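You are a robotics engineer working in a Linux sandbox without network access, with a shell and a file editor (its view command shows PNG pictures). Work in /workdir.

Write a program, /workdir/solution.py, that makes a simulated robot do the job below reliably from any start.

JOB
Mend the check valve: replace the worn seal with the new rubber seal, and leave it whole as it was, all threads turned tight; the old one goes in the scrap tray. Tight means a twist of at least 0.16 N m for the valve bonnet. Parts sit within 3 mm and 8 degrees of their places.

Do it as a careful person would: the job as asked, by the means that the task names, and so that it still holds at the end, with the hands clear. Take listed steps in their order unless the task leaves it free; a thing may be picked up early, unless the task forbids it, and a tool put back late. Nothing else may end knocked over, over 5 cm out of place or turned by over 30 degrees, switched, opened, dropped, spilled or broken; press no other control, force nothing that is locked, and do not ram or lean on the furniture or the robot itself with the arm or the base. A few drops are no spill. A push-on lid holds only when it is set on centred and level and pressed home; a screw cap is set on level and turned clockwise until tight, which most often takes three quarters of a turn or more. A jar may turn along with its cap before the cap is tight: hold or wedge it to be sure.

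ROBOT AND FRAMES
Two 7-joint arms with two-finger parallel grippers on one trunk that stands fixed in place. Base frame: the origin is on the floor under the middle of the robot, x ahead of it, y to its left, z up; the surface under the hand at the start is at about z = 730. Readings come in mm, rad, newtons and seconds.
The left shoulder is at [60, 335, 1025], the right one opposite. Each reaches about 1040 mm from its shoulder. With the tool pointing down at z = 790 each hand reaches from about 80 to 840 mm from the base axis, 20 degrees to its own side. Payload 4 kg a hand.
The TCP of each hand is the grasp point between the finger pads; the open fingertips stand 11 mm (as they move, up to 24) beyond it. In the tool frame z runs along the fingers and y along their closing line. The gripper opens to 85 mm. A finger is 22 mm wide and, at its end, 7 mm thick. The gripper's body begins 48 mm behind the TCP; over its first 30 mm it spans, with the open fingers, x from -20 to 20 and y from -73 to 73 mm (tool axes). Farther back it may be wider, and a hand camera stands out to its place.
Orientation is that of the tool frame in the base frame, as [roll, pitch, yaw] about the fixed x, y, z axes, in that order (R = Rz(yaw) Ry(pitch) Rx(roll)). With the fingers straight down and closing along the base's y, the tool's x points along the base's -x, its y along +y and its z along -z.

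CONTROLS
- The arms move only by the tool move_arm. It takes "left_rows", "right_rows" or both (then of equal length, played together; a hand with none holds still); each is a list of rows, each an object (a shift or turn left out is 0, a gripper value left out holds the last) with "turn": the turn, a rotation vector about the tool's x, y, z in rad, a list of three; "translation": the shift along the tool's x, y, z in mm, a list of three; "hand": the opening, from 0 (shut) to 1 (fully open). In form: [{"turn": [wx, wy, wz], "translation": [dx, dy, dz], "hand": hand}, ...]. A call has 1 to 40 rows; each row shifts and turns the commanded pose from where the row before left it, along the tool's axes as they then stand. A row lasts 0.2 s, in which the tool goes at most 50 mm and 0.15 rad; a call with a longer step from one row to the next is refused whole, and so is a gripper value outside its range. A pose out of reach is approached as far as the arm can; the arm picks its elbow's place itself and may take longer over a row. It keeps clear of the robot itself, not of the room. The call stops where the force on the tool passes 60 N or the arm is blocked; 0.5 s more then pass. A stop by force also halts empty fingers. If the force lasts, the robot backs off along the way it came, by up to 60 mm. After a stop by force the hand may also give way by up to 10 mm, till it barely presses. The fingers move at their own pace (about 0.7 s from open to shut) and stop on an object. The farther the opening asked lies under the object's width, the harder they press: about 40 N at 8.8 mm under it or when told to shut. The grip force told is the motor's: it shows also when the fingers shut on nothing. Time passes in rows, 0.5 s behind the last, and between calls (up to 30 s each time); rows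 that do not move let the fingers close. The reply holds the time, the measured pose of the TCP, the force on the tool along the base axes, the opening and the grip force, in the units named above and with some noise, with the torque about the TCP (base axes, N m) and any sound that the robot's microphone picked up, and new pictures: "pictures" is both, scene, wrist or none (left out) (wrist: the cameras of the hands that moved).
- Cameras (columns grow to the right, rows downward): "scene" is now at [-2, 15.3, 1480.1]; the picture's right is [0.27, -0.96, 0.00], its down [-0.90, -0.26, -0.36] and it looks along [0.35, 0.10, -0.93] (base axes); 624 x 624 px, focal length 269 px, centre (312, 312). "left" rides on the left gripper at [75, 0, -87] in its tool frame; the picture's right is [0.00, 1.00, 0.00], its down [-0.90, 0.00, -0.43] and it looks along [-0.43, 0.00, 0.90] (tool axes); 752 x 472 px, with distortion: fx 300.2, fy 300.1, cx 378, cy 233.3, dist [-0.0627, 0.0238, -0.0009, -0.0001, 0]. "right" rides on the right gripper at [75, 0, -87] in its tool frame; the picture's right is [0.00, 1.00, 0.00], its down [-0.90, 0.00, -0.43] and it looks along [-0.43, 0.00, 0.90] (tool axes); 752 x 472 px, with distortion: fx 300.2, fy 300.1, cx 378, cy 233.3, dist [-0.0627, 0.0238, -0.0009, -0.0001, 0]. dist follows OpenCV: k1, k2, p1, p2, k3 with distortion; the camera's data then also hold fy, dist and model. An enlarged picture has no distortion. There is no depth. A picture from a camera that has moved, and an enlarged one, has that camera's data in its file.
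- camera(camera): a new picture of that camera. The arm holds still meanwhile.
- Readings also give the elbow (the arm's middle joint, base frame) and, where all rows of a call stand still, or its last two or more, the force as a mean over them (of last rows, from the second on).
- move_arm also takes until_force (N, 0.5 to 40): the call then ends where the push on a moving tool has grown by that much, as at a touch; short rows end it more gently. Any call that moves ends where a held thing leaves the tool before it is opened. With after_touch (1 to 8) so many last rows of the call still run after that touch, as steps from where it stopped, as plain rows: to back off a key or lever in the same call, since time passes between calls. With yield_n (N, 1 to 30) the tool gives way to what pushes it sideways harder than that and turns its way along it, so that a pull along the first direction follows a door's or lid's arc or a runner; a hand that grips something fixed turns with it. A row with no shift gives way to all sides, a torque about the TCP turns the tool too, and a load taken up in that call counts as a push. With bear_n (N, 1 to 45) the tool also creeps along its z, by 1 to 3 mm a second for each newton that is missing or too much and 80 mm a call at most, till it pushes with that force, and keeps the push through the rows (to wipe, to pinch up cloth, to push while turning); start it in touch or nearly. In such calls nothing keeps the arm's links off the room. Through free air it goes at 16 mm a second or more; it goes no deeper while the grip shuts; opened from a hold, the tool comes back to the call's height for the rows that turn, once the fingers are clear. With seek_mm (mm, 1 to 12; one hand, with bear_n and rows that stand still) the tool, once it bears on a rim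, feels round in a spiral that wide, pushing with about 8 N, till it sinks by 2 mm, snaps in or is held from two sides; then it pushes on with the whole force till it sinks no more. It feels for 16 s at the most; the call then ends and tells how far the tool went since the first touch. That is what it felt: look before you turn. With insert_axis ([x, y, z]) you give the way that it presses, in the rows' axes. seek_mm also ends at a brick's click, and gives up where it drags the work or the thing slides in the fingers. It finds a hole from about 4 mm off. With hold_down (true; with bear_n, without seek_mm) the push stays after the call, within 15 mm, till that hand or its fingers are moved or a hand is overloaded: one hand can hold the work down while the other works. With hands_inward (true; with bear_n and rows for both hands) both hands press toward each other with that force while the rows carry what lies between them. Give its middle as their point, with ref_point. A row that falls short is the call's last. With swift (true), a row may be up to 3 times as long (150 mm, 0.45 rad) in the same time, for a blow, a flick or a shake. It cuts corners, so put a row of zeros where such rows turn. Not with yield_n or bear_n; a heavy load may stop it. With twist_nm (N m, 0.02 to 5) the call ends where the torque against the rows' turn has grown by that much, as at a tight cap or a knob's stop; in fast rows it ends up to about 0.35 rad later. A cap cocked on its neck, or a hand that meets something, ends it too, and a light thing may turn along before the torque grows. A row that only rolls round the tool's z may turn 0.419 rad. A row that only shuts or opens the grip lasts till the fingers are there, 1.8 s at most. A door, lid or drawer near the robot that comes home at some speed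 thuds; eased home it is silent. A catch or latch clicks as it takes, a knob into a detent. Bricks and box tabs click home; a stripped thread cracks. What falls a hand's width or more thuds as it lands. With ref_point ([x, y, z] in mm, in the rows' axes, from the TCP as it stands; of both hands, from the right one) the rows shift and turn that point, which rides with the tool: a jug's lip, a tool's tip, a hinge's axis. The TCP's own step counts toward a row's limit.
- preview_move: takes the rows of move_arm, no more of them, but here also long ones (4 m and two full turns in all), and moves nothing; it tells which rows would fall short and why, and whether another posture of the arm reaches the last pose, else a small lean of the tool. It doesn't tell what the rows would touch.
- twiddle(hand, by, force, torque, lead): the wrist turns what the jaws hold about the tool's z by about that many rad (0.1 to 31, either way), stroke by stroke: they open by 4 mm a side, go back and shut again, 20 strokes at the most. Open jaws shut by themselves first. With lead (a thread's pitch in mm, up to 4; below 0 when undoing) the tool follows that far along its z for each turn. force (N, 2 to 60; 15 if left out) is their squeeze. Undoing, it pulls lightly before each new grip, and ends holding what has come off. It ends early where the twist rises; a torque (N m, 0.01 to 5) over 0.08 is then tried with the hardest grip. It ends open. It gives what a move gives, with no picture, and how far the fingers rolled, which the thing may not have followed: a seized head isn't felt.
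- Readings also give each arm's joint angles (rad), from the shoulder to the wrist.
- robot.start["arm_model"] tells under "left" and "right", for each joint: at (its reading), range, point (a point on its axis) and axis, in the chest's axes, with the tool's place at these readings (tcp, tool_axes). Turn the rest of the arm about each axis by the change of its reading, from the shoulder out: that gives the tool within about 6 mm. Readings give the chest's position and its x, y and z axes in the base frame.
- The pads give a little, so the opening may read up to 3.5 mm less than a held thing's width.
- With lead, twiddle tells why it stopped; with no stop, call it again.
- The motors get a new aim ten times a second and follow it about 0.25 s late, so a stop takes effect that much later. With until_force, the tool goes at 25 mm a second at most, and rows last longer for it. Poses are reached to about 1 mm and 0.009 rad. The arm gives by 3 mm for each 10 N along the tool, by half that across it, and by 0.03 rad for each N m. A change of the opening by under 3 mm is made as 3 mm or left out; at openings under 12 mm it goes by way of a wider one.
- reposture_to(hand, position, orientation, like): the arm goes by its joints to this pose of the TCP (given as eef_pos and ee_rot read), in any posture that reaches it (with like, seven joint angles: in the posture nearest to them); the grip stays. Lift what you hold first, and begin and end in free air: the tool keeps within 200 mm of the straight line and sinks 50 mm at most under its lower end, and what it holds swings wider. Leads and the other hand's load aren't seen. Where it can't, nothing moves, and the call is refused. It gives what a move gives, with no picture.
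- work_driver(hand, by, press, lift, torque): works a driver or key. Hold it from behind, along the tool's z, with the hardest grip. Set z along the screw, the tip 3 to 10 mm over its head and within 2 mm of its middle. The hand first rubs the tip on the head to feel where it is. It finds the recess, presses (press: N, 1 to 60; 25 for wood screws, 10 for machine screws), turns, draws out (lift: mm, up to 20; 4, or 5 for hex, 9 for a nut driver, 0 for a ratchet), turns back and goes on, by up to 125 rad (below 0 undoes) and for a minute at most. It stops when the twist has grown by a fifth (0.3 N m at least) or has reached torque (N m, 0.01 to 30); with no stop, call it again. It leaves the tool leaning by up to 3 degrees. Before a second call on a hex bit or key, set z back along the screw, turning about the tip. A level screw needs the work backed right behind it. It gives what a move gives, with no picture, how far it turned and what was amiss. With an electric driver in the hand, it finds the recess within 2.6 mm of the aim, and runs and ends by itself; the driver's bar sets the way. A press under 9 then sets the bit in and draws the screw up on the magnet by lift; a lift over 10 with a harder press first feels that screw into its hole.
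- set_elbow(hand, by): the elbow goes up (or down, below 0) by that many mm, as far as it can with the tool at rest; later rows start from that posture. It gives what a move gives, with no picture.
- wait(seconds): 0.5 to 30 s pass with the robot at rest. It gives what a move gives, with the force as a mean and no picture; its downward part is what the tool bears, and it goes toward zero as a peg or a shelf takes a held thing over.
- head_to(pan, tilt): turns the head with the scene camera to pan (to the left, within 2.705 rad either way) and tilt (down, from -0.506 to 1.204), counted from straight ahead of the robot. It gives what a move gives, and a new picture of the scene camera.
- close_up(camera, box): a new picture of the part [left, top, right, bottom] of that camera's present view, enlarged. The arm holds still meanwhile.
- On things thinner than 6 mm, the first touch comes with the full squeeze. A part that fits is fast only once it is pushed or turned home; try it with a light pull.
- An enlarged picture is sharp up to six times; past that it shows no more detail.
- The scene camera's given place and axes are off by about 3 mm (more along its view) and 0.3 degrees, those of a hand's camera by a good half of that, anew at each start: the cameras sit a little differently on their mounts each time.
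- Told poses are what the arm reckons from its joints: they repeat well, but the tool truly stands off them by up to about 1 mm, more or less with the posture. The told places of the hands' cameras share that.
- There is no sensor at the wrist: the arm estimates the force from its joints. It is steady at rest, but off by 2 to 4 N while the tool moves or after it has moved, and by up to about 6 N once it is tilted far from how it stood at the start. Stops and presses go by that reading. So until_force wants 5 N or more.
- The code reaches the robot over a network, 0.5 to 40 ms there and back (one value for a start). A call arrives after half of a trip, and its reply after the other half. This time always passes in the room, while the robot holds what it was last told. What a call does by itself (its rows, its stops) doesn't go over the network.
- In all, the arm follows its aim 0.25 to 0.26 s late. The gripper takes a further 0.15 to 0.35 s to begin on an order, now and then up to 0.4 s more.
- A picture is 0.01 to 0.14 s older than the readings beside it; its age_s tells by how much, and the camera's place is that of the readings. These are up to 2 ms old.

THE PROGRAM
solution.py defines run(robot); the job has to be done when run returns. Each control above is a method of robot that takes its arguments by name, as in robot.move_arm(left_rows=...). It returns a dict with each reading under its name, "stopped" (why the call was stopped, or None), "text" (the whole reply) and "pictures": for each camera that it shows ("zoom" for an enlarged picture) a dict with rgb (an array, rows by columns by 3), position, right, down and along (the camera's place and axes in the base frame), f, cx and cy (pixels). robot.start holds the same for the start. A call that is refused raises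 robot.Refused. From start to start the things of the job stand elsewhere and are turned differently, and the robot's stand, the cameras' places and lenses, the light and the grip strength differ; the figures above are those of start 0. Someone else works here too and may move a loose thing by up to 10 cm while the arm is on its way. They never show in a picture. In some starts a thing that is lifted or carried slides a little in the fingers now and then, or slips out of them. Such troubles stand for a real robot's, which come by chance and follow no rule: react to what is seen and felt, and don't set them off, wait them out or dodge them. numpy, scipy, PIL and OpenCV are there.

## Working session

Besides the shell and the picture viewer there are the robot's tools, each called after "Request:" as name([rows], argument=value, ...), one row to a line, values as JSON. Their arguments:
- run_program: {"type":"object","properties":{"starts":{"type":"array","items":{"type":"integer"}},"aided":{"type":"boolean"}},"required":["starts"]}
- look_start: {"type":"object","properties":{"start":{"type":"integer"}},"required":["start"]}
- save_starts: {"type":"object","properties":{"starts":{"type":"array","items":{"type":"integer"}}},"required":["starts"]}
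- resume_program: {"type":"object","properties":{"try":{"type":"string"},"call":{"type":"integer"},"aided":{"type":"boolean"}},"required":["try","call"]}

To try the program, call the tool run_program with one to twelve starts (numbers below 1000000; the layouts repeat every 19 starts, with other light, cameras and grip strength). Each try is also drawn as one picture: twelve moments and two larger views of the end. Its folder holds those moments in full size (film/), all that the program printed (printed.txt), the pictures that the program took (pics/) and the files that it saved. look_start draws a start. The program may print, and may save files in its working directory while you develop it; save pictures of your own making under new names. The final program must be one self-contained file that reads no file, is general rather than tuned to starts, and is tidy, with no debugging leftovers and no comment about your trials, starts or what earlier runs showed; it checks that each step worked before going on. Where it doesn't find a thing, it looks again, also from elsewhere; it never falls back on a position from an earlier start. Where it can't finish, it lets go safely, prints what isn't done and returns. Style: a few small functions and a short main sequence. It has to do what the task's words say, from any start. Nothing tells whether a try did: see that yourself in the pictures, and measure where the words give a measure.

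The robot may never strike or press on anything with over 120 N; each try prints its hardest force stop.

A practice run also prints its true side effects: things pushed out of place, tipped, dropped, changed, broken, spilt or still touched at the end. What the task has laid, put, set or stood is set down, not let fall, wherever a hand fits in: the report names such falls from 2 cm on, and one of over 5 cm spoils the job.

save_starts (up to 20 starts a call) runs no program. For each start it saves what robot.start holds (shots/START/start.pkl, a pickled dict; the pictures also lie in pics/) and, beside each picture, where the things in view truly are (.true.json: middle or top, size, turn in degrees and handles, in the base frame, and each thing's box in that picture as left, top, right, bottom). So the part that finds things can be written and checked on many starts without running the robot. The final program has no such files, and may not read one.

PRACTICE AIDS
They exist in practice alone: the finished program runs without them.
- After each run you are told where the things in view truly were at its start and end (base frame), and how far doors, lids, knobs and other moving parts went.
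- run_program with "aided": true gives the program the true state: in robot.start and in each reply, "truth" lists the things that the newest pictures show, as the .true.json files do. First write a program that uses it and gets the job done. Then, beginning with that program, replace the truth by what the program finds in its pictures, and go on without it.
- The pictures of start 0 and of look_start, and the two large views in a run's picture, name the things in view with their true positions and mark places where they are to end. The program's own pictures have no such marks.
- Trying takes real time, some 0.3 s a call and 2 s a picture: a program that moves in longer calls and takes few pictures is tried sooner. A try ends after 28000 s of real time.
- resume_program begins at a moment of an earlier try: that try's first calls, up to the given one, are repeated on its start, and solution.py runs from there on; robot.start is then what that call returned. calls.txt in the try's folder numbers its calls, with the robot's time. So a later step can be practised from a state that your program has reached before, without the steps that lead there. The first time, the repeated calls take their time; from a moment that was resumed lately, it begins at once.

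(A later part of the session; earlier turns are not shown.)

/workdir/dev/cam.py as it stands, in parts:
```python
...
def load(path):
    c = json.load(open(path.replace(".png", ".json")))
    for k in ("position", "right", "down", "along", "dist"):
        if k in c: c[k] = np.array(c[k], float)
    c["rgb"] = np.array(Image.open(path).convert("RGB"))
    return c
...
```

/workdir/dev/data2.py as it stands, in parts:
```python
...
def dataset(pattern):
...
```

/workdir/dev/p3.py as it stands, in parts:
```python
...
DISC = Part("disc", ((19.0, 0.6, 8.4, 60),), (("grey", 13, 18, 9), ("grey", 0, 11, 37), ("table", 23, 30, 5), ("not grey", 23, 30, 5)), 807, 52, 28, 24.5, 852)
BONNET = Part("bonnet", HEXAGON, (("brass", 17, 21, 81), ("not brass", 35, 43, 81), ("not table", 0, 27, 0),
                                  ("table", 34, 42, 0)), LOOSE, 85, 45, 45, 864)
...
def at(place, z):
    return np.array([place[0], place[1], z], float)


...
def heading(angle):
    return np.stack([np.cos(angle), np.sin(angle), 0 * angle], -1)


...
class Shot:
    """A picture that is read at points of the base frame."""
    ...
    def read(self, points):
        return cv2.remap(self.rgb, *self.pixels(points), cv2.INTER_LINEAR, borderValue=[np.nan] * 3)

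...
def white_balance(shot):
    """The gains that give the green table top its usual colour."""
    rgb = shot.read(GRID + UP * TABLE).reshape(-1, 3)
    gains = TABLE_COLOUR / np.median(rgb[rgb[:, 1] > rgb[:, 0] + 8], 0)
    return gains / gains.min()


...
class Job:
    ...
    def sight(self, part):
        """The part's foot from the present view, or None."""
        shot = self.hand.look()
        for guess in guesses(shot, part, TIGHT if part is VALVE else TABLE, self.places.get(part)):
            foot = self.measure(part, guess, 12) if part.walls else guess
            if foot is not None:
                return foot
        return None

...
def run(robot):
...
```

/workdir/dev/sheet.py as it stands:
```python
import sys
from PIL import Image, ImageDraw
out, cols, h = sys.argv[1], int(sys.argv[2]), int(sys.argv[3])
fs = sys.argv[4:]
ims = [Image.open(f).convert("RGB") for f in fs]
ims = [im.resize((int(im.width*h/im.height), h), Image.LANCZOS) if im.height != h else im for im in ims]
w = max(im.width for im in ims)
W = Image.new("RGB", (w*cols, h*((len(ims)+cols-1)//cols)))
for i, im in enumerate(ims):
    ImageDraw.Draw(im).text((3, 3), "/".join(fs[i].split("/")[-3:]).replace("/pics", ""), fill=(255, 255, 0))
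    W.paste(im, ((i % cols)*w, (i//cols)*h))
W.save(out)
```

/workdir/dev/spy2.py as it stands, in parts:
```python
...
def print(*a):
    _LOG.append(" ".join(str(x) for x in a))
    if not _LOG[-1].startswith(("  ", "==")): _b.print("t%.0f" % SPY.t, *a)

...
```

View /tmp/m.png

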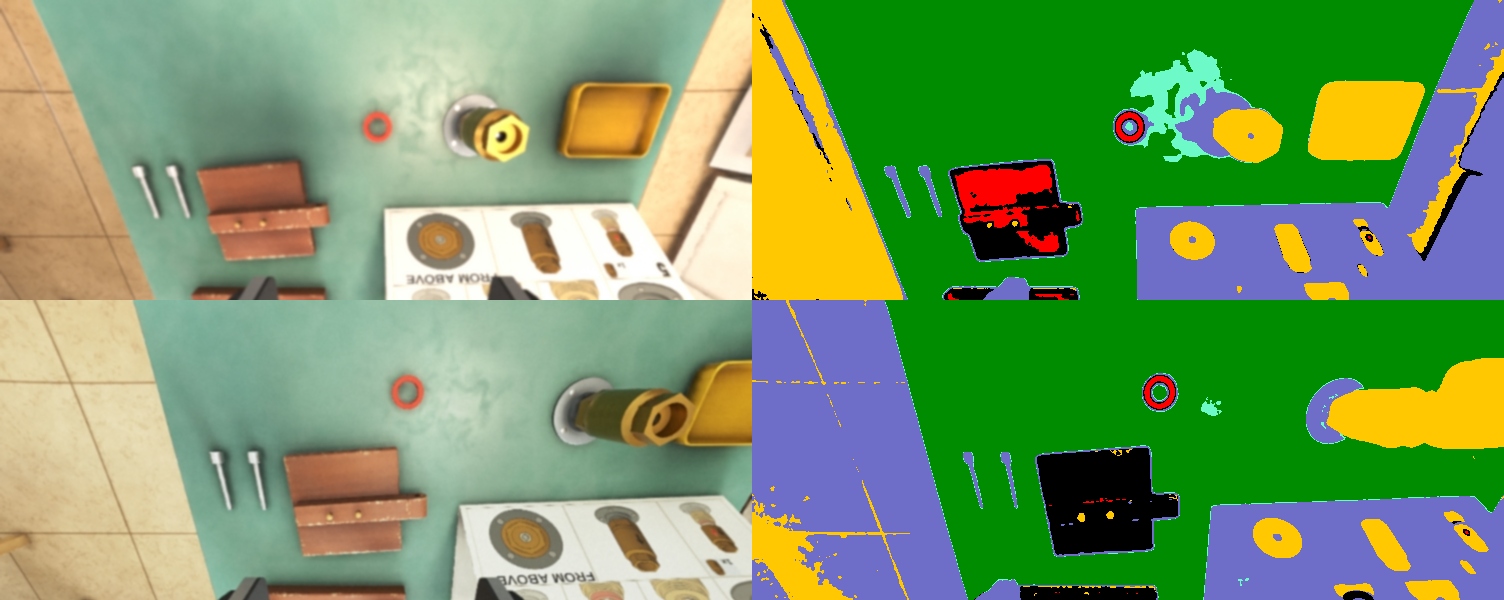

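```bash
cd /workdir && sed -i 's/foot = self.measure(part, guess, 12) if part.walls else guess/foot = self.measure(part, guess, 20) if part.walls else guess/' dev/p3.py && cat dev/p3.py dev/spy2.py > solution.py
```

```text
(no output)
```

Request:
run_program(starts=[100,102,105,26,92,211,200,201,202,203,204,205], aided=true)

```text
start 100: the program ran to its end; ended at 375 s after 321 calls; force stops 0; side effects: none; picture: runs/026_start100/film.png
truly, at the start (base frame, mm): rubber seal middle [518.0, -149.0, 734.0], turned -77.0 degrees; valve spring middle [510.0, -50.0, 830.0], turned -90.0 degrees; valve bonnet middle [510.0, -50.0, 827.0], turned -90.0 degrees; scrap top [500.0, 150.0, 734.0], turned -90.0 degrees; scrap tray middle [500.0, 150.0, 744.0], turned -90.0 degrees; check valve leaflet middle [741.0, 0.0, 863.0], turned -89.0 degrees
truly, at the end (base frame, mm): rubber seal middle [511.0, -49.0, 802.0], turned -45.0 degrees; valve disc middle [510.0, -50.0, 816.0], turned -69.0 degrees; valve spring middle [510.0, -50.0, 830.0], turned -62.0 degrees; valve bonnet middle [397.0, -70.0, 759.0], turned 9.0 degrees; worn seal middle [502.0, 149.0, 738.0], turned -90.0 degrees; scrap top [500.0, 150.0, 734.0], turned -90.0 degrees; scrap tray middle [500.0, 150.0, 744.0], turned -90.0 degrees; check valve leaflet middle [741.0, 0.0, 863.0], turned -89.0 degrees
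t144 Setback: the fingers are empty
t161 Setback: the fingers are empty
t223 Setback: the fingers are empty
t258 Setback: the bonnet is not to be seen
t298 Setback: the bonnet is not to be seen
t336 Setback: the bonnet is not to be seen
t373 Setback: the bonnet is not to be seen
t375 Not done: screw the bonnet on tight

start 102: the program ran to its end; ended at 268 s after 178 calls; force stops 0; side effects: none; picture: runs/026_start102/film.png
truly, at the start (base frame, mm): rubber seal middle [389.0, -348.0, 734.0], turned -2.0 degrees; valve spring middle [410.0, -100.0, 830.0], turned -90.0 degrees; valve bonnet middle [410.0, -100.0, 827.0], turned -90.0 degrees; scrap top [400.0, 100.0, 734.0], turned -90.0 degrees; check valve leaflet middle [635.0, -47.0, 863.0], turned -87.0 degrees; scrap tray middle [400.0, 100.0, 744.0], turned -90.0 degrees; press lid middle [544.0, -416.0, 759.0], turned 4.0 degrees; hinge pin middle [510.0, -565.0, 737.0], turned 104.0 degrees
truly, at the end (base frame, mm): rubber seal middle [410.0, -100.0, 802.0], turned -2.0 degrees; valve disc middle [409.0, -100.0, 816.0], turned -123.0 degrees; valve spring middle [409.0, -101.0, 830.0], turned -125.0 degrees; valve bonnet middle [410.0, -100.0, 827.0], turned 27.0 degrees; worn seal middle [402.0, 99.0, 738.0], turned -90.0 degrees; scrap top [400.0, 101.0, 734.0], turned -90.0 degrees; check valve leaflet middle [635.0, -47.0, 863.0], turned -87.0 degrees; scrap tray middle [400.0, 101.0, 744.0], turned -90.0 degrees
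t268 The valve is mended.

start 105: the program ran to its end; ended at 274 s after 187 calls; force stops 0; side effects: none; picture: runs/026_start105/film.png
truly, at the start (base frame, mm): rubber seal middle [447.0, -92.0, 734.0], turned 49.0 degrees; valve spring middle [460.0, 0.0, 830.0], turned -90.0 degrees; valve bonnet middle [460.0, 0.0, 827.0], turned -90.0 degrees; scrap top [450.0, 200.0, 734.0], turned -90.0 degrees; scrap tray middle [450.0, 200.0, 744.0], turned -90.0 degrees; press lid middle [594.0, -316.0, 759.0], turned 4.0 degrees; check valve leaflet middle [694.0, 49.0, 863.0], turned -86.0 degrees
truly, at the end (base frame, mm): rubber seal middle [460.0, 0.0, 802.0], turned 15.0 degrees; valve spring middle [460.0, 1.0, 830.0], turned -113.0 degrees; valve bonnet middle [460.0, 0.0, 827.0], turned 27.0 degrees; worn seal middle [449.0, 200.0, 738.0], turned -90.0 degrees; scrap top [450.0, 200.0, 734.0], turned -90.0 degrees; check valve leaflet middle [694.0, 49.0, 863.0], turned -86.0 degrees; scrap tray middle [450.0, 200.0, 744.0], turned -90.0 degrees
t142 Setback: the fingers are empty
t274 The valve is mended.

start 26: the program ran to its end; ended at 268 s after 178 calls; force stops 0; side effects: none; picture: runs/026_start26/film.png
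truly, at the start (base frame, mm): rubber seal middle [389.0, -348.0, 734.0], turned -2.0 degrees; valve spring middle [410.0, -100.0, 830.0], turned -90.0 degrees; valve bonnet middle [410.0, -100.0, 827.0], turned -90.0 degrees; scrap top [400.0, 100.0, 734.0], turned -90.0 degrees; check valve leaflet middle [635.0, -47.0, 863.0], turned -87.0 degrees; scrap tray middle [400.0, 100.0, 744.0], turned -90.0 degrees; press lid middle [544.0, -416.0, 759.0], turned 4.0 degrees
truly, at the end (base frame, mm): rubber seal middle [411.0, -100.0, 802.0], turned -2.0 degrees; valve disc middle [410.0, -99.0, 816.0], turned -90.0 degrees; valve spring middle [410.0, -98.0, 830.0], turned -90.0 degrees; valve bonnet middle [410.0, -100.0, 827.0], turned 29.0 degrees; worn seal middle [401.0, 101.0, 738.0], turned -90.0 degrees; scrap top [400.0, 100.0, 734.0], turned -90.0 degrees; check valve leaflet middle [635.0, -47.0, 863.0], turned -87.0 degrees; scrap tray middle [400.0, 100.0, 744.0], turned -90.0 degrees
t268 The valve is mended.

start 92: the program ran to its end; ended at 267 s after 178 calls; force stops 0; side effects: none; picture: runs/026_start92/film.png
truly, at the start (base frame, mm): rubber seal middle [340.0, -300.0, 734.0], turned 36.0 degrees; valve spring middle [460.0, -100.0, 830.0], turned -90.0 degrees; valve bonnet middle [460.0, -100.0, 827.0], turned -90.0 degrees; scrap top [450.0, 100.0, 734.0], turned -90.0 degrees; check valve leaflet middle [636.0, -31.0, 863.0], turned -93.0 degrees; scrap tray middle [450.0, 100.0, 744.0], turned -90.0 degrees; press lid middle [594.0, -416.0, 759.0], turned 4.0 degrees; hinge pin middle [560.0, -565.0, 737.0], turned 104.0 degrees
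truly, at the end (base frame, mm): rubber seal middle [460.0, -99.0, 802.0], turned 42.0 degrees; valve spring middle [460.0, -99.0, 830.0], turned -92.0 degrees; valve bonnet middle [460.0, -100.0, 827.0], turned 30.0 degrees; worn seal middle [452.0, 101.0, 738.0], turned -90.0 degrees; scrap top [450.0, 100.0, 734.0], turned -90.0 degrees; check valve leaflet middle [636.0, -31.0, 863.0], turned -93.0 degrees; scrap tray middle [450.0, 100.0, 744.0], turned -90.0 degrees
t267 The valve is mended.

start 211: the program ran to its end; ended at 275 s after 187 calls; force stops 0; side effects: none; picture: runs/026_start211/film.png
truly, at the start (base frame, mm): rubber seal middle [412.0, -141.0, 734.0], turned -168.0 degrees; valve spring middle [410.0, 0.0, 830.0], turned -90.0 degrees; valve bonnet middle [410.0, 0.0, 827.0], turned -90.0 degrees; scrap top [400.0, 200.0, 734.0], turned -90.0 degrees; check valve leaflet middle [632.0, 82.0, 863.0], turned -89.0 degrees; scrap tray middle [400.0, 200.0, 744.0], turned -90.0 degrees; press lid middle [544.0, -316.0, 759.0], turned 4.0 degrees
truly, at the end (base frame, mm): rubber seal middle [411.0, 0.0, 802.0], turned -169.0 degrees; valve disc middle [409.0, 0.0, 816.0], turned -68.0 degrees; valve spring middle [409.0, 0.0, 830.0], turned -68.0 degrees; valve bonnet middle [410.0, 0.0, 827.0], turned 31.0 degrees; worn seal middle [401.0, 200.0, 738.0], turned -90.0 degrees; scrap top [400.0, 200.0, 734.0], turned -90.0 degrees; check valve leaflet middle [632.0, 82.0, 863.0], turned -89.0 degrees; scrap tray middle [400.0, 200.0, 744.0], turned -90.0 degrees
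t73 Setback: the fingers are empty
t275 The valve is mended.

start 200: the program ran to its end; ended at 266 s after 178 calls; force stops 0; side effects: none; picture: runs/026_start200/film.png
truly, at the start (base frame, mm): rubber seal middle [447.0, -92.0, 734.0], turned 49.0 degrees; valve spring middle [460.0, 0.0, 830.0], turned -90.0 degrees; valve bonnet middle [460.0, 0.0, 827.0], turned -90.0 degrees; scrap top [450.0, 200.0, 734.0], turned -90.0 degrees; scrap tray middle [450.0, 200.0, 744.0], turned -90.0 degrees; check valve leaflet middle [694.0, 49.0, 863.0], turned -86.0 degrees; press lid middle [594.0, -316.0, 759.0], turned 4.0 degrees
truly, at the end (base frame, mm): rubber seal middle [460.0, 0.0, 802.0], turned 15.0 degrees; valve disc middle [459.0, 0.0, 816.0], turned -55.0 degrees; valve spring middle [460.0, 0.0, 830.0], turned -55.0 degrees; valve bonnet middle [460.0, 0.0, 827.0], turned 27.0 degrees; worn seal middle [453.0, 201.0, 738.0], turned -90.0 degrees; scrap top [450.0, 201.0, 734.0], turned -90.0 degrees; check valve leaflet middle [694.0, 49.0, 863.0], turned -86.0 degrees; scrap tray middle [450.0, 201.0, 744.0], turned -90.0 degrees
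t266 The valve is mended.

start 201: the program ran to its end; ended at 266 s after 178 calls; force stops 0; side effects: none; picture: runs/026_start201/film.png
truly, at the start (base frame, mm): rubber seal middle [497.0, -84.0, 734.0], turned -58.0 degrees; valve spring middle [460.0, 50.0, 830.0], turned -90.0 degrees; valve bonnet middle [460.0, 50.0, 827.0], turned -90.0 degrees; scrap top [450.0, 250.0, 734.0], turned -90.0 degrees; scrap tray middle [450.0, 250.0, 744.0], turned -90.0 degrees; press lid middle [594.0, -266.0, 759.0], turned 4.0 degrees; check valve leaflet middle [679.0, 115.0, 863.0], turned -83.0 degrees; hinge pin middle [560.0, -415.0, 737.0], turned 104.0 degrees
truly, at the end (base frame, mm): rubber seal middle [460.0, 51.0, 802.0], turned -58.0 degrees; valve spring middle [460.0, 50.0, 830.0], turned -112.0 degrees; valve bonnet middle [460.0, 50.0, 827.0], turned 28.0 degrees; worn seal middle [453.0, 251.0, 738.0], turned -90.0 degrees; scrap top [450.0, 250.0, 734.0], turned -90.0 degrees; check valve leaflet middle [679.0, 115.0, 863.0], turned -83.0 degrees; press lid middle [594.0, -266.0, 759.0], turned 4.0 degrees
t266 The valve is mended.

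start 202: the program ran to its end; ended at 205 s after 182 calls; force stops 0; side effects: none; picture: runs/026_start202/film.png
truly, at the start (base frame, mm): rubber seal middle [453.0, -191.0, 734.0], turned 77.0 degrees; valve spring middle [460.0, -50.0, 830.0], turned -90.0 degrees; valve bonnet middle [460.0, -50.0, 827.0], turned -90.0 degrees; scrap top [450.0, 150.0, 734.0], turned -90.0 degrees; scrap tray middle [450.0, 150.0, 744.0], turned -90.0 degrees; check valve leaflet middle [647.0, -7.0, 863.0], turned -80.0 degrees
truly, at the end (base frame, mm): rubber seal middle [453.0, -191.0, 734.0], turned 77.0 degrees; valve disc middle [344.0, -87.0, 739.0], turned -90.0 degrees; valve spring middle [344.0, -87.0, 753.0], turned -90.0 degrees; valve bonnet middle [348.0, 20.0, 770.0], turned 29.0 degrees; worn seal middle [452.0, 148.0, 738.0], turned -91.0 degrees; scrap top [450.0, 150.0, 734.0], turned -90.0 degrees; check valve leaflet middle [647.0, -7.0, 863.0], turned -80.0 degrees; scrap tray middle [450.0, 150.0, 744.0], turned -90.0 degrees
t120 Setback: the worn seal is not in the tray
t141 Setback: the worn seal is not in the tray
t162 Setback: the worn seal is not in the tray
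t182 Setback: the worn seal is not in the tray
t202 Setback: the worn seal is not in the tray
t205 Not done: put the worn seal in the scrap tray; fit the new seal; put the disc and its spring back; screw the bonnet on tight

start 203: the program ran to its end; ended at 275 s after 192 calls; force stops 0; side effects: none; picture: runs/026_start203/film.png
truly, at the start (base frame, mm): rubber seal middle [449.0, -56.0, 734.0], turned -129.0 degrees; valve spring middle [510.0, 0.0, 830.0], turned -90.0 degrees; valve bonnet middle [510.0, 0.0, 827.0], turned -90.0 degrees; scrap top [500.0, 200.0, 734.0], turned -90.0 degrees; scrap tray middle [500.0, 200.0, 744.0], turned -90.0 degrees; check valve leaflet middle [680.0, 39.0, 863.0], turned -87.0 degrees; press lid middle [644.0, -316.0, 759.0], turned 4.0 degrees
truly, at the end (base frame, mm): rubber seal middle [510.0, 0.0, 802.0], turned -135.0 degrees; valve disc middle [509.0, 0.0, 816.0], turned -90.0 degrees; valve spring middle [509.0, 0.0, 830.0], turned -90.0 degrees; valve bonnet middle [510.0, 0.0, 827.0], turned 26.0 degrees; worn seal middle [504.0, 202.0, 738.0], turned -90.0 degrees; scrap top [500.0, 201.0, 734.0], turned -90.0 degrees; check valve leaflet middle [680.0, 39.0, 863.0], turned -87.0 degrees; scrap tray middle [500.0, 201.0, 744.0], turned -90.0 degrees
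t135 Setback: the fingers are empty
t275 The valve is mended.

start 204: the program ran to its end; ended at 262 s after 178 calls; force stops 0; side effects: none; picture: runs/026_start204/film.png
truly, at the start (base frame, mm): rubber seal middle [386.0, -134.0, 734.0], turned 9.0 degrees; valve spring middle [460.0, 0.0, 830.0], turned -90.0 degrees; valve bonnet middle [460.0, 0.0, 827.0], turned -90.0 degrees; scrap top [450.0, 200.0, 734.0], turned -90.0 degrees; scrap tray middle [450.0, 200.0, 744.0], turned -90.0 degrees; check valve leaflet middle [644.0, 75.0, 863.0], turned -92.0 degrees; press lid middle [594.0, -316.0, 759.0], turned 4.0 degrees
truly, at the end (base frame, mm): rubber seal middle [460.0, 0.0, 802.0], turned 15.0 degrees; valve disc middle [460.0, 0.0, 816.0], turned -123.0 degrees; valve spring middle [459.0, 0.0, 830.0], turned -123.0 degrees; valve bonnet middle [460.0, 0.0, 827.0], turned 32.0 degrees; worn seal middle [452.0, 199.0, 738.0], turned -90.0 degrees; scrap top [450.0, 200.0, 734.0], turned -90.0 degrees; check valve leaflet middle [644.0, 75.0, 863.0], turned -92.0 degrees; scrap tray middle [450.0, 200.0, 744.0], turned -90.0 degrees
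t262 The valve is mended.

start 205: the program ran to its end; ended at 265 s after 178 calls; force stops 0; side effects: none; picture: runs/026_start205/film.png
truly, at the start (base frame, mm): rubber seal middle [440.0, -114.0, 734.0], turned 116.0 degrees; valve spring middle [510.0, 50.0, 830.0], turned -90.0 degrees; valve bonnet middle [510.0, 50.0, 827.0], turned -90.0 degrees; scrap top [500.0, 250.0, 734.0], turned -90.0 degrees; scrap tray middle [500.0, 250.0, 744.0], turned -90.0 degrees; press lid middle [644.0, -266.0, 759.0], turned 4.0 degrees
truly, at the end (base frame, mm): rubber seal middle [510.0, 50.0, 802.0], turned 136.0 degrees; valve spring middle [511.0, 50.0, 830.0], turned -67.0 degrees; valve bonnet middle [510.0, 50.0, 827.0], turned 26.0 degrees; worn seal middle [505.0, 252.0, 738.0], turned -88.0 degrees; scrap top [500.0, 250.0, 734.0], turned -90.0 degrees; check valve leaflet middle [691.0, 69.0, 863.0], turned -86.0 degrees
t265 The valve is mended.
```

```bash
cd /workdir && for s in 100 105 211 203; do echo "=== $s"; grep -B7 -A0 "^Setback: the fingers are empty" runs/026_start$s/log.txt | cut -c1-300; done
```

```text
=== 100
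  [97] mv {'until_force': 12} t138.5 p[518.7, -148.8, 755.1] yaw-0.79 F[0.0, 1.2, 0.3] Tz0.03 w55.9/0.0 j7 1.30 
  [98] mv  t140.6 p[518.9, -148.8, 754.9] yaw-0.79 F[0.5, 0.4, 0.1] Tz-0.05 w30.7/5.4 j7 1.30 
        ~ rubber seal [519.0, -149.0, 735.0] yaw -77.0 tilt 0 [730.0, 739.0] rel [  0.1  -0.2 -19.9]
  [99] mv  t142.0 p[519.5, -148.7, 871.4] yaw-0.79 F[0.2, 0.4, 2.0] Tz-0.05 w27.3/0.1 j7 1.43 stopped in row 5 (right hand): the held thing left the tool; cp is now the measured one
        ~ rubber seal [518.0, -152.0, 734.0] yaw -83.0 tilt 0 [730.0, 739.0] 
  [100] mv  t143.1 p[519.5, -148.9, 871.2] yaw-0.79 F[0.4, 0.4, 1.0] Tz-0.02 w27.3/0.1 j7 1.43 
  [101] mv  t144.3 p[519.1, -149.4, 913.1] yaw-0.79 F[-0.4, 1.8, -0.5] Tz-0.13 w27.3/0.1 j7 1.47 
Setback: the fingers are empty
--
  [112] mv  t156.5 p[517.3, -152.0, 754.5] yaw-0.80 F[-0.2, -0.4, 1.1] Tz-0.12 w27.6/7.3 j7 1.30 
        ~ rubber seal [517.0, -152.0, 735.0] yaw -90.0 tilt 0 [730.0, 739.0] rel [ -0.3   0.  -19.5]
  [113] mv  t158.6 p[517.2, -152.2, 874.6] yaw-0.79 F[-1.0, 1.9, 0.9] Tz-0.08 w29.1/0.0 j7 1.44 heard: thud | stopped in row 5 (right hand): the held thing left the tool; cp is now the measured one
        ~ rubber seal [517.0, -155.0, 736.0] yaw -90.0 tilt 4 [730.0, 742.0] 
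  [114] mv  t159.7 p[517.2, -152.2, 874.6] yaw-0.79 F[-1.1, 1.9, 1.0] Tz-0.08 w26.5/0.0 j7 1.44 
        ~ rubber seal [518.0, -156.0, 734.0] yaw -90.0 tilt 0 [730.0, 739.0] 
  [115] mv  t160.7 p[517.2, -152.1, 913.2] yaw-0.79 F[0.2, 2.1, 0.3] Tz-0.07 w26.5/0.0 j7 1.48 
Setback: the fingers are empty
--
  [167] mv {'until_force': 12} t217.5 p[406.8, -132.5, 775.1] yaw-0.00 F[-0.7, 0.3, 1.1] Tz-0.06 w85.3/0.1 j7 1.72 
  [168] mv  t218.9 p[406.9, -132.2, 775.1] yaw-0.00 F[-0.8, 1.4, 0.8] Tz-0.16 w58.5/32.5 j7 1.72 
  [169] mv  t220.7 p[407.4, -132.4, 905.1] yaw-0.00 F[0.1, 1.5, -0.5] Tz-0.08 w45.2/0.0 j7 1.94 stopped in row 6 (right hand): the held thing left the tool; cp is now the measured one
        ~ valve bonnet [397.0, -69.0, 759.0] yaw 9.0 tilt 90 [721.0, 798.0] 
  [170] mv  t221.8 p[407.3, -132.4, 905.1] yaw-0.00 F[0.1, 1.5, -0.4] Tz-0.08 w45.2/0.0 j7 1.94 
        ~ valve bonnet [397.0, -70.0, 759.0] yaw 9.0 tilt 90 [721.0, 798.0] 
  [171] mv  t222.6 p[407.1, -132.6, 913.1] yaw-0.00 F[1.6, 0.0, 0.5] Tz-0.06 w45.2/0.0 j7 1.95 
Setback: the fingers are empty
=== 105
        ~ rubber seal [447.0, -93.0, 854.0] yaw 49.0 tilt 0 [850.0, 859.0] rel [ -0.9  -0.2 -20.9]
  [100] mv  t138.1 p[460.7, 0.2, 874.5] yaw0.00 F[0.3, -0.8, -0.4] Tz-0.04 w28.5/6.3 j7 1.78 
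        ~ rubber seal [460.0, 0.0, 850.0] yaw 15.0 tilt 0 [845.0, 854.0] rel [ -0.7  -0.2 -24.5]
  [101] mv {'until_force': 10} t139.7 p[460.1, 0.7, 844.5] yaw0.01 F[1.5, 1.3, 0.6] Tz0.17 w26.4/0.1 j7 1.76 stopped in row 7 (right hand): the held thing left the tool; cp is now the measured one
        ~ rubber seal [460.0, 0.0, 802.0] yaw 14.0 tilt 0 [798.0, 807.0] rel [ -0.1  -0.7 -42.5]
  [102] mv  t140.8 p[460.1, 0.8, 844.6] yaw0.01 F[1.8, 1.2, 0.7] Tz0.16 w26.4/0.0 j7 1.75 
  [103] mv  t142.1 p[460.1, 0.6, 913.1] yaw0.01 F[0.3, 0.9, 0.3] Tz-0.23 w26.4/0.2 j7 1.82 
Setback: the fingers are empty
=== 211
        ~ valve bonnet [411.0, 0.0, 834.0] yaw 27.0 tilt 0 [793.0, 874.0] rel [ 0.3 -0.3 -3.9]
  [44] mv {'until_force': 12} t69.9 p[411.3, 0.2, 845.8] yaw0.00 F[2.7, 0.9, -2.9] Tz-0.25 w58.3/43.3 j7 1.63 
        ~ valve bonnet [411.0, 1.0, 842.0] yaw 26.0 tilt 0 [801.0, 882.0] rel [-0.3  0.8 -3.8]
  [45] mv  t71.1 p[411.7, 0.9, 888.9] yaw0.00 F[1.7, 1.7, 0.0] Tz-0.03 w45.2/0.0 j7 1.68 stopped in row 5 (right hand): the held thing left the tool; cp is now the measured one
        ~ valve bonnet [410.0, 0.0, 833.0] yaw 28.0 tilt 0 [793.0, 874.0] 
  [46] mv  t72.3 p[411.7, 1.0, 888.9] yaw0.00 F[1.8, 1.5, 0.2] Tz-0.02 w45.2/0.1 j7 1.68 
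  [47] mv  t73.2 p[411.6, 0.4, 912.9] yaw0.00 F[3.1, 0.8, 0.1] Tz-0.12 w45.2/0.1 j7 1.71 
Setback: the fingers are empty
=== 203
  [96] mv  t126.8 p[448.7, -55.5, 798.7] yaw-0.00 F[0.6, -0.4, 0.3] Tz0.07 w56.3/0.0 j7 1.77 
  [97] mv {'until_force': 12} t129.1 p[448.4, -54.9, 754.2] yaw-0.00 F[0.8, 0.2, 2.2] Tz0.10 w56.3/0.2 j7 1.72 
  [98] mv  t131.1 p[448.6, -55.3, 754.5] yaw-0.00 F[0.6, -0.3, 4.3] Tz0.09 w27.5/8.3 j7 1.72 
        ~ rubber seal [450.0, -55.0, 734.0] yaw -135.0 tilt 0 [730.0, 739.0] rel [  1.4   0.3 -20.5]
  [99] mv  t132.2 p[448.7, -55.9, 827.2] yaw-0.00 F[1.4, 0.2, 0.1] Tz0.01 w27.5/0.0 j7 1.80 stopped in row 4 (right hand): the held thing left the tool; cp is now the measured one
  [100] mv  t133.4 p[448.7, -55.7, 827.0] yaw-0.00 F[1.1, 0.2, 0.2] Tz0.00 w27.5/0.1 j7 1.80 
  [101] mv  t134.9 p[448.9, -56.0, 914.0] yaw-0.00 F[1.3, 0.8, -2.2] Tz-0.03 w27.5/0.1 j7 1.90 
Setback: the fingers are empty
```

```bash
cd /workdir/dev && python3 - <<'E'
from data2 import dataset
import numpy as np, p3 as P, subprocess
from cam import load
D = dataset("/workdir/runs/026_start202")
g=P.white_balance(P.Shot(load(D[0]["file"]),np.zeros(3),np.ones(3))); print(g)
e=[e for e in D if "scrap" in e["stage"] and e["kind"]=="camera"][1]
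s=P.Shot(load(e["file"]),np.zeros(3),g)
ring=np.linspace(26,30,5)[:,None,None]*P.heading(np.arange(0,2*np.pi,0.1))
rgb=s.read(P.at(e["T"]["worn seal"]["c"],739)+ring).reshape(-1,3); t=rgb.sum(1)+10
print(np.percentile((rgb[:,0]-rgb[:,1])/t,[5,50,95]),np.percentile((rgb[:,1]-rgb[:,2])/t,[5,50,95]),np.percentile(t,[5,50,95]))
D2 = dataset("/workdir/runs/026_start100")
fs=[x["file"] for x in D2 if x["call"]>171 and x["kind"]=="camera"][:3]
print(fs)
subprocess.run(["python3","sheet.py","/tmp/a.png","2","400",e["file"]]+fs)
# all tray checks
for e in dataset("/workdir/runs/02[16]_start*"):
    if e["k"]==0: g=P.white_balance(P.Shot(load(e["file"]),np.zeros(3),np.ones(3)))
    if "scrap" in e["stage"] and e["kind"]=="camera" and e["tcp"][2]>900 and e["T"]["worn seal"]["z"][0]<740:
        s=P.Shot(load(e["file"]),np.zeros(3),g)
        rgb=s.read(P.at(e["T"]["worn seal"]["c"],739)+ring).reshape(-1,3); t=rgb.sum(1)+10
        print(e["run"],np.percentile((rgb[:,0]-rgb[:,1])/t,[10,90]).round(2),np.percentile((rgb[:,1]-rgb[:,2])/t,[10,90]).round(2),np.percentile(t,[10,90]).round())
E
```

```text
[1.05560239 1.01827515 1.        ]
[0.15679789 0.17730816 0.22371897] [0.17721059 0.20218913 0.23250276] [170.06032257 272.90725708 389.31779175]
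['/workdir/runs/026_start100/pics/206_right.png', '/workdir/runs/026_start100/pics/211_right.png', '/workdir/runs/026_start100/pics/218_right.png']
021_start101 [0.09 0.22] [0.18 0.26] [214. 454.]
021_start103 [0.14 0.22] [0.2  0.26] [272. 389.]
021_start104 [0.12 0.17] [0.21 0.24] [301. 405.]
021_start105 [0.13 0.17] [0.18 0.24] [315. 414.]
021_start106 [0.14 0.19] [0.19 0.25] [252. 429.]
021_start107 [0.14 0.18] [0.21 0.23] [281. 431.]
021_start108 [0.1  0.15] [0.2  0.24] [314. 533.]
021_start109 [0.11 0.16] [0.22 0.24] [278. 421.]
021_start110 [0.1  0.19] [0.19 0.24] [260. 454.]
021_start111 [0.13 0.16] [0.21 0.23] [244. 421.]
026_start100 [0.1  0.19] [0.19 0.23] [346. 548.]
026_start102 [0.12 0.18] [0.21 0.23] [281. 458.]
026_start105 [0.13 0.17] [0.19 0.24] [287. 387.]
026_start200 [0.13 0.19] [0.21 0.24] [251. 421.]
026_start201 [0.12 0.2 ] [0.2  0.25] [267. 473.]
026_start202 [0.16 0.22] [0.18 0.23] [186. 372.]
026_start202 [0.16 0.22] [0.18 0.23] [197. 420.]
026_start202 [0.16 0.21] [0.18 0.23] [187. 399.]
026_start202 [0.16 0.21] [0.19 0.23] [188. 408.]
026_start202 [0.16 0.22] [0.18 0.23] [192. 421.]
026_start202 [0.16 0.22] [0.19 0.23] [182. 391.]
026_start202 [0.16 0.21] [0.18 0.23] [191. 413.]
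026_start202 [0.16 0.22] [0.19 0.23] [182. 390.]
026_start202 [0.16 0.22] [0.18 0.23] [183. 381.]
026_start203 [0.14 0.17] [0.21 0.24] [233. 342.]
026_start204 [0.11 0.16] [0.21 0.24] [317. 499.]
026_start205 [0.08 0.16] [0.19 0.25] [350. 531.]
026_start211 [0.13 0.15] [0.21 0.23] [311. 436.]
026_start26 [0.13 0.2 ] [0.21 0.24] [292. 440.]
026_start92 [0.13 0.18] [0.21 0.24] [226. 393.]
```

View /tmp/a.png

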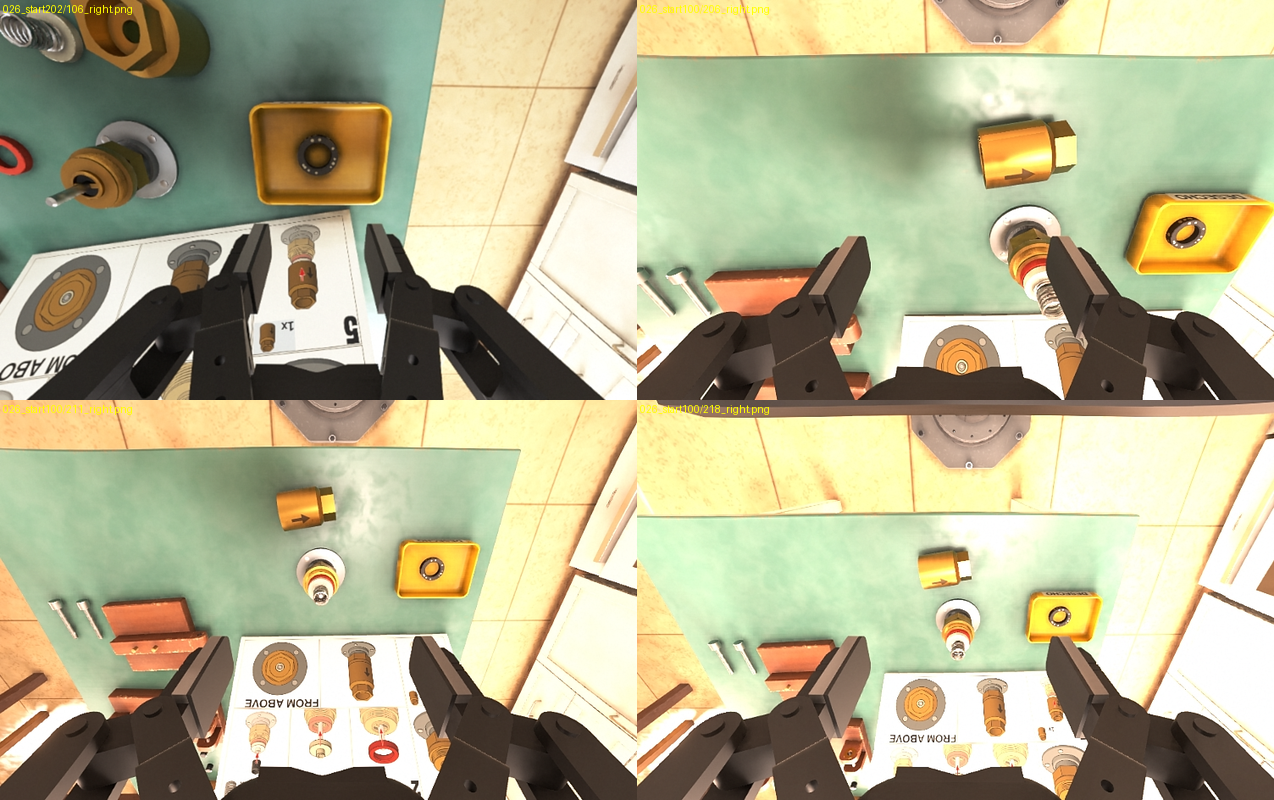

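```bash
cd /workdir && sed -i 's/"yellow": (yellow > 0.2) \& (red > -0.03) \& (red < 0.25) \& (total > 150),/"yellow": (yellow > 0.16) \& (red > -0.03) \& (red < 0.28),/' dev/p3.py && grep -n '"yellow":' dev/p3.py && (cd dev && python3 ev3.py "/workdir/runs/02[16]_start*" | tail -12 | cut -c1-200) && cat > dev/endure.py <<'E'


def run(robot):
    job = Job(robot)
    steps = [(job.get_ready,), (job.survey,), (job.move, BONNET, job.park)]
    steps += [(job.move, DISC, job.park), (job.move, DISC, job.fit)] * 6 + [(job.move, BONNET, job.fit), (job.move, BONNET, job.park)] * 3
    for step in steps:
        for attempt in range(3):
            try:
                print("==", step[0].__name__, *[getattr(a, "name", getattr(a, "__name__", "")) for a in step[1:]])
                step[0](*step[1:])
                break
            except Setback as setback:
                print("Setback:", setback)
                if "not to be seen" in str(setback):
                    return
        else:
            return
E
cat dev/p3.py dev/endure.py dev/spy2.py > solution.py
```

```text
85:                "yellow": (yellow > 0.16) & (red > -0.03) & (red < 0.28),
tray 026_start201/pics/137_right.png move disc fit [] [450. 250. 730.] 504 267 [array([452., 265.]), array([465., 296.]), array([487., 266.])]
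new seal Counter({0: 189})
valve Counter({0: 91})
tray Counter({0: 247, -1: 16})
col new seal [0.79, 0.8, 0.81, 0.84, 0.85, 0.85, 0.86, 0.87]
col valve [0.56, 0.63, 0.69, 1.0, 1.0, 1.0, 1.0, 1.0]
col bonnet [0.48, 0.56, 0.61, 0.62, 0.62, 0.63, 0.65, 0.66]
col disc [0.85, 0.9, 0.9, 0.9, 0.91, 0.91, 0.91, 0.92]
bonnet Counter({0: 119, -1: 9})
col worn seal [0.86, 0.87, 0.88, 0.88, 0.89, 0.89, 0.89, 0.9]
worn seal Counter({0: 102})
disc Counter({0: 96, 1: 1})
```

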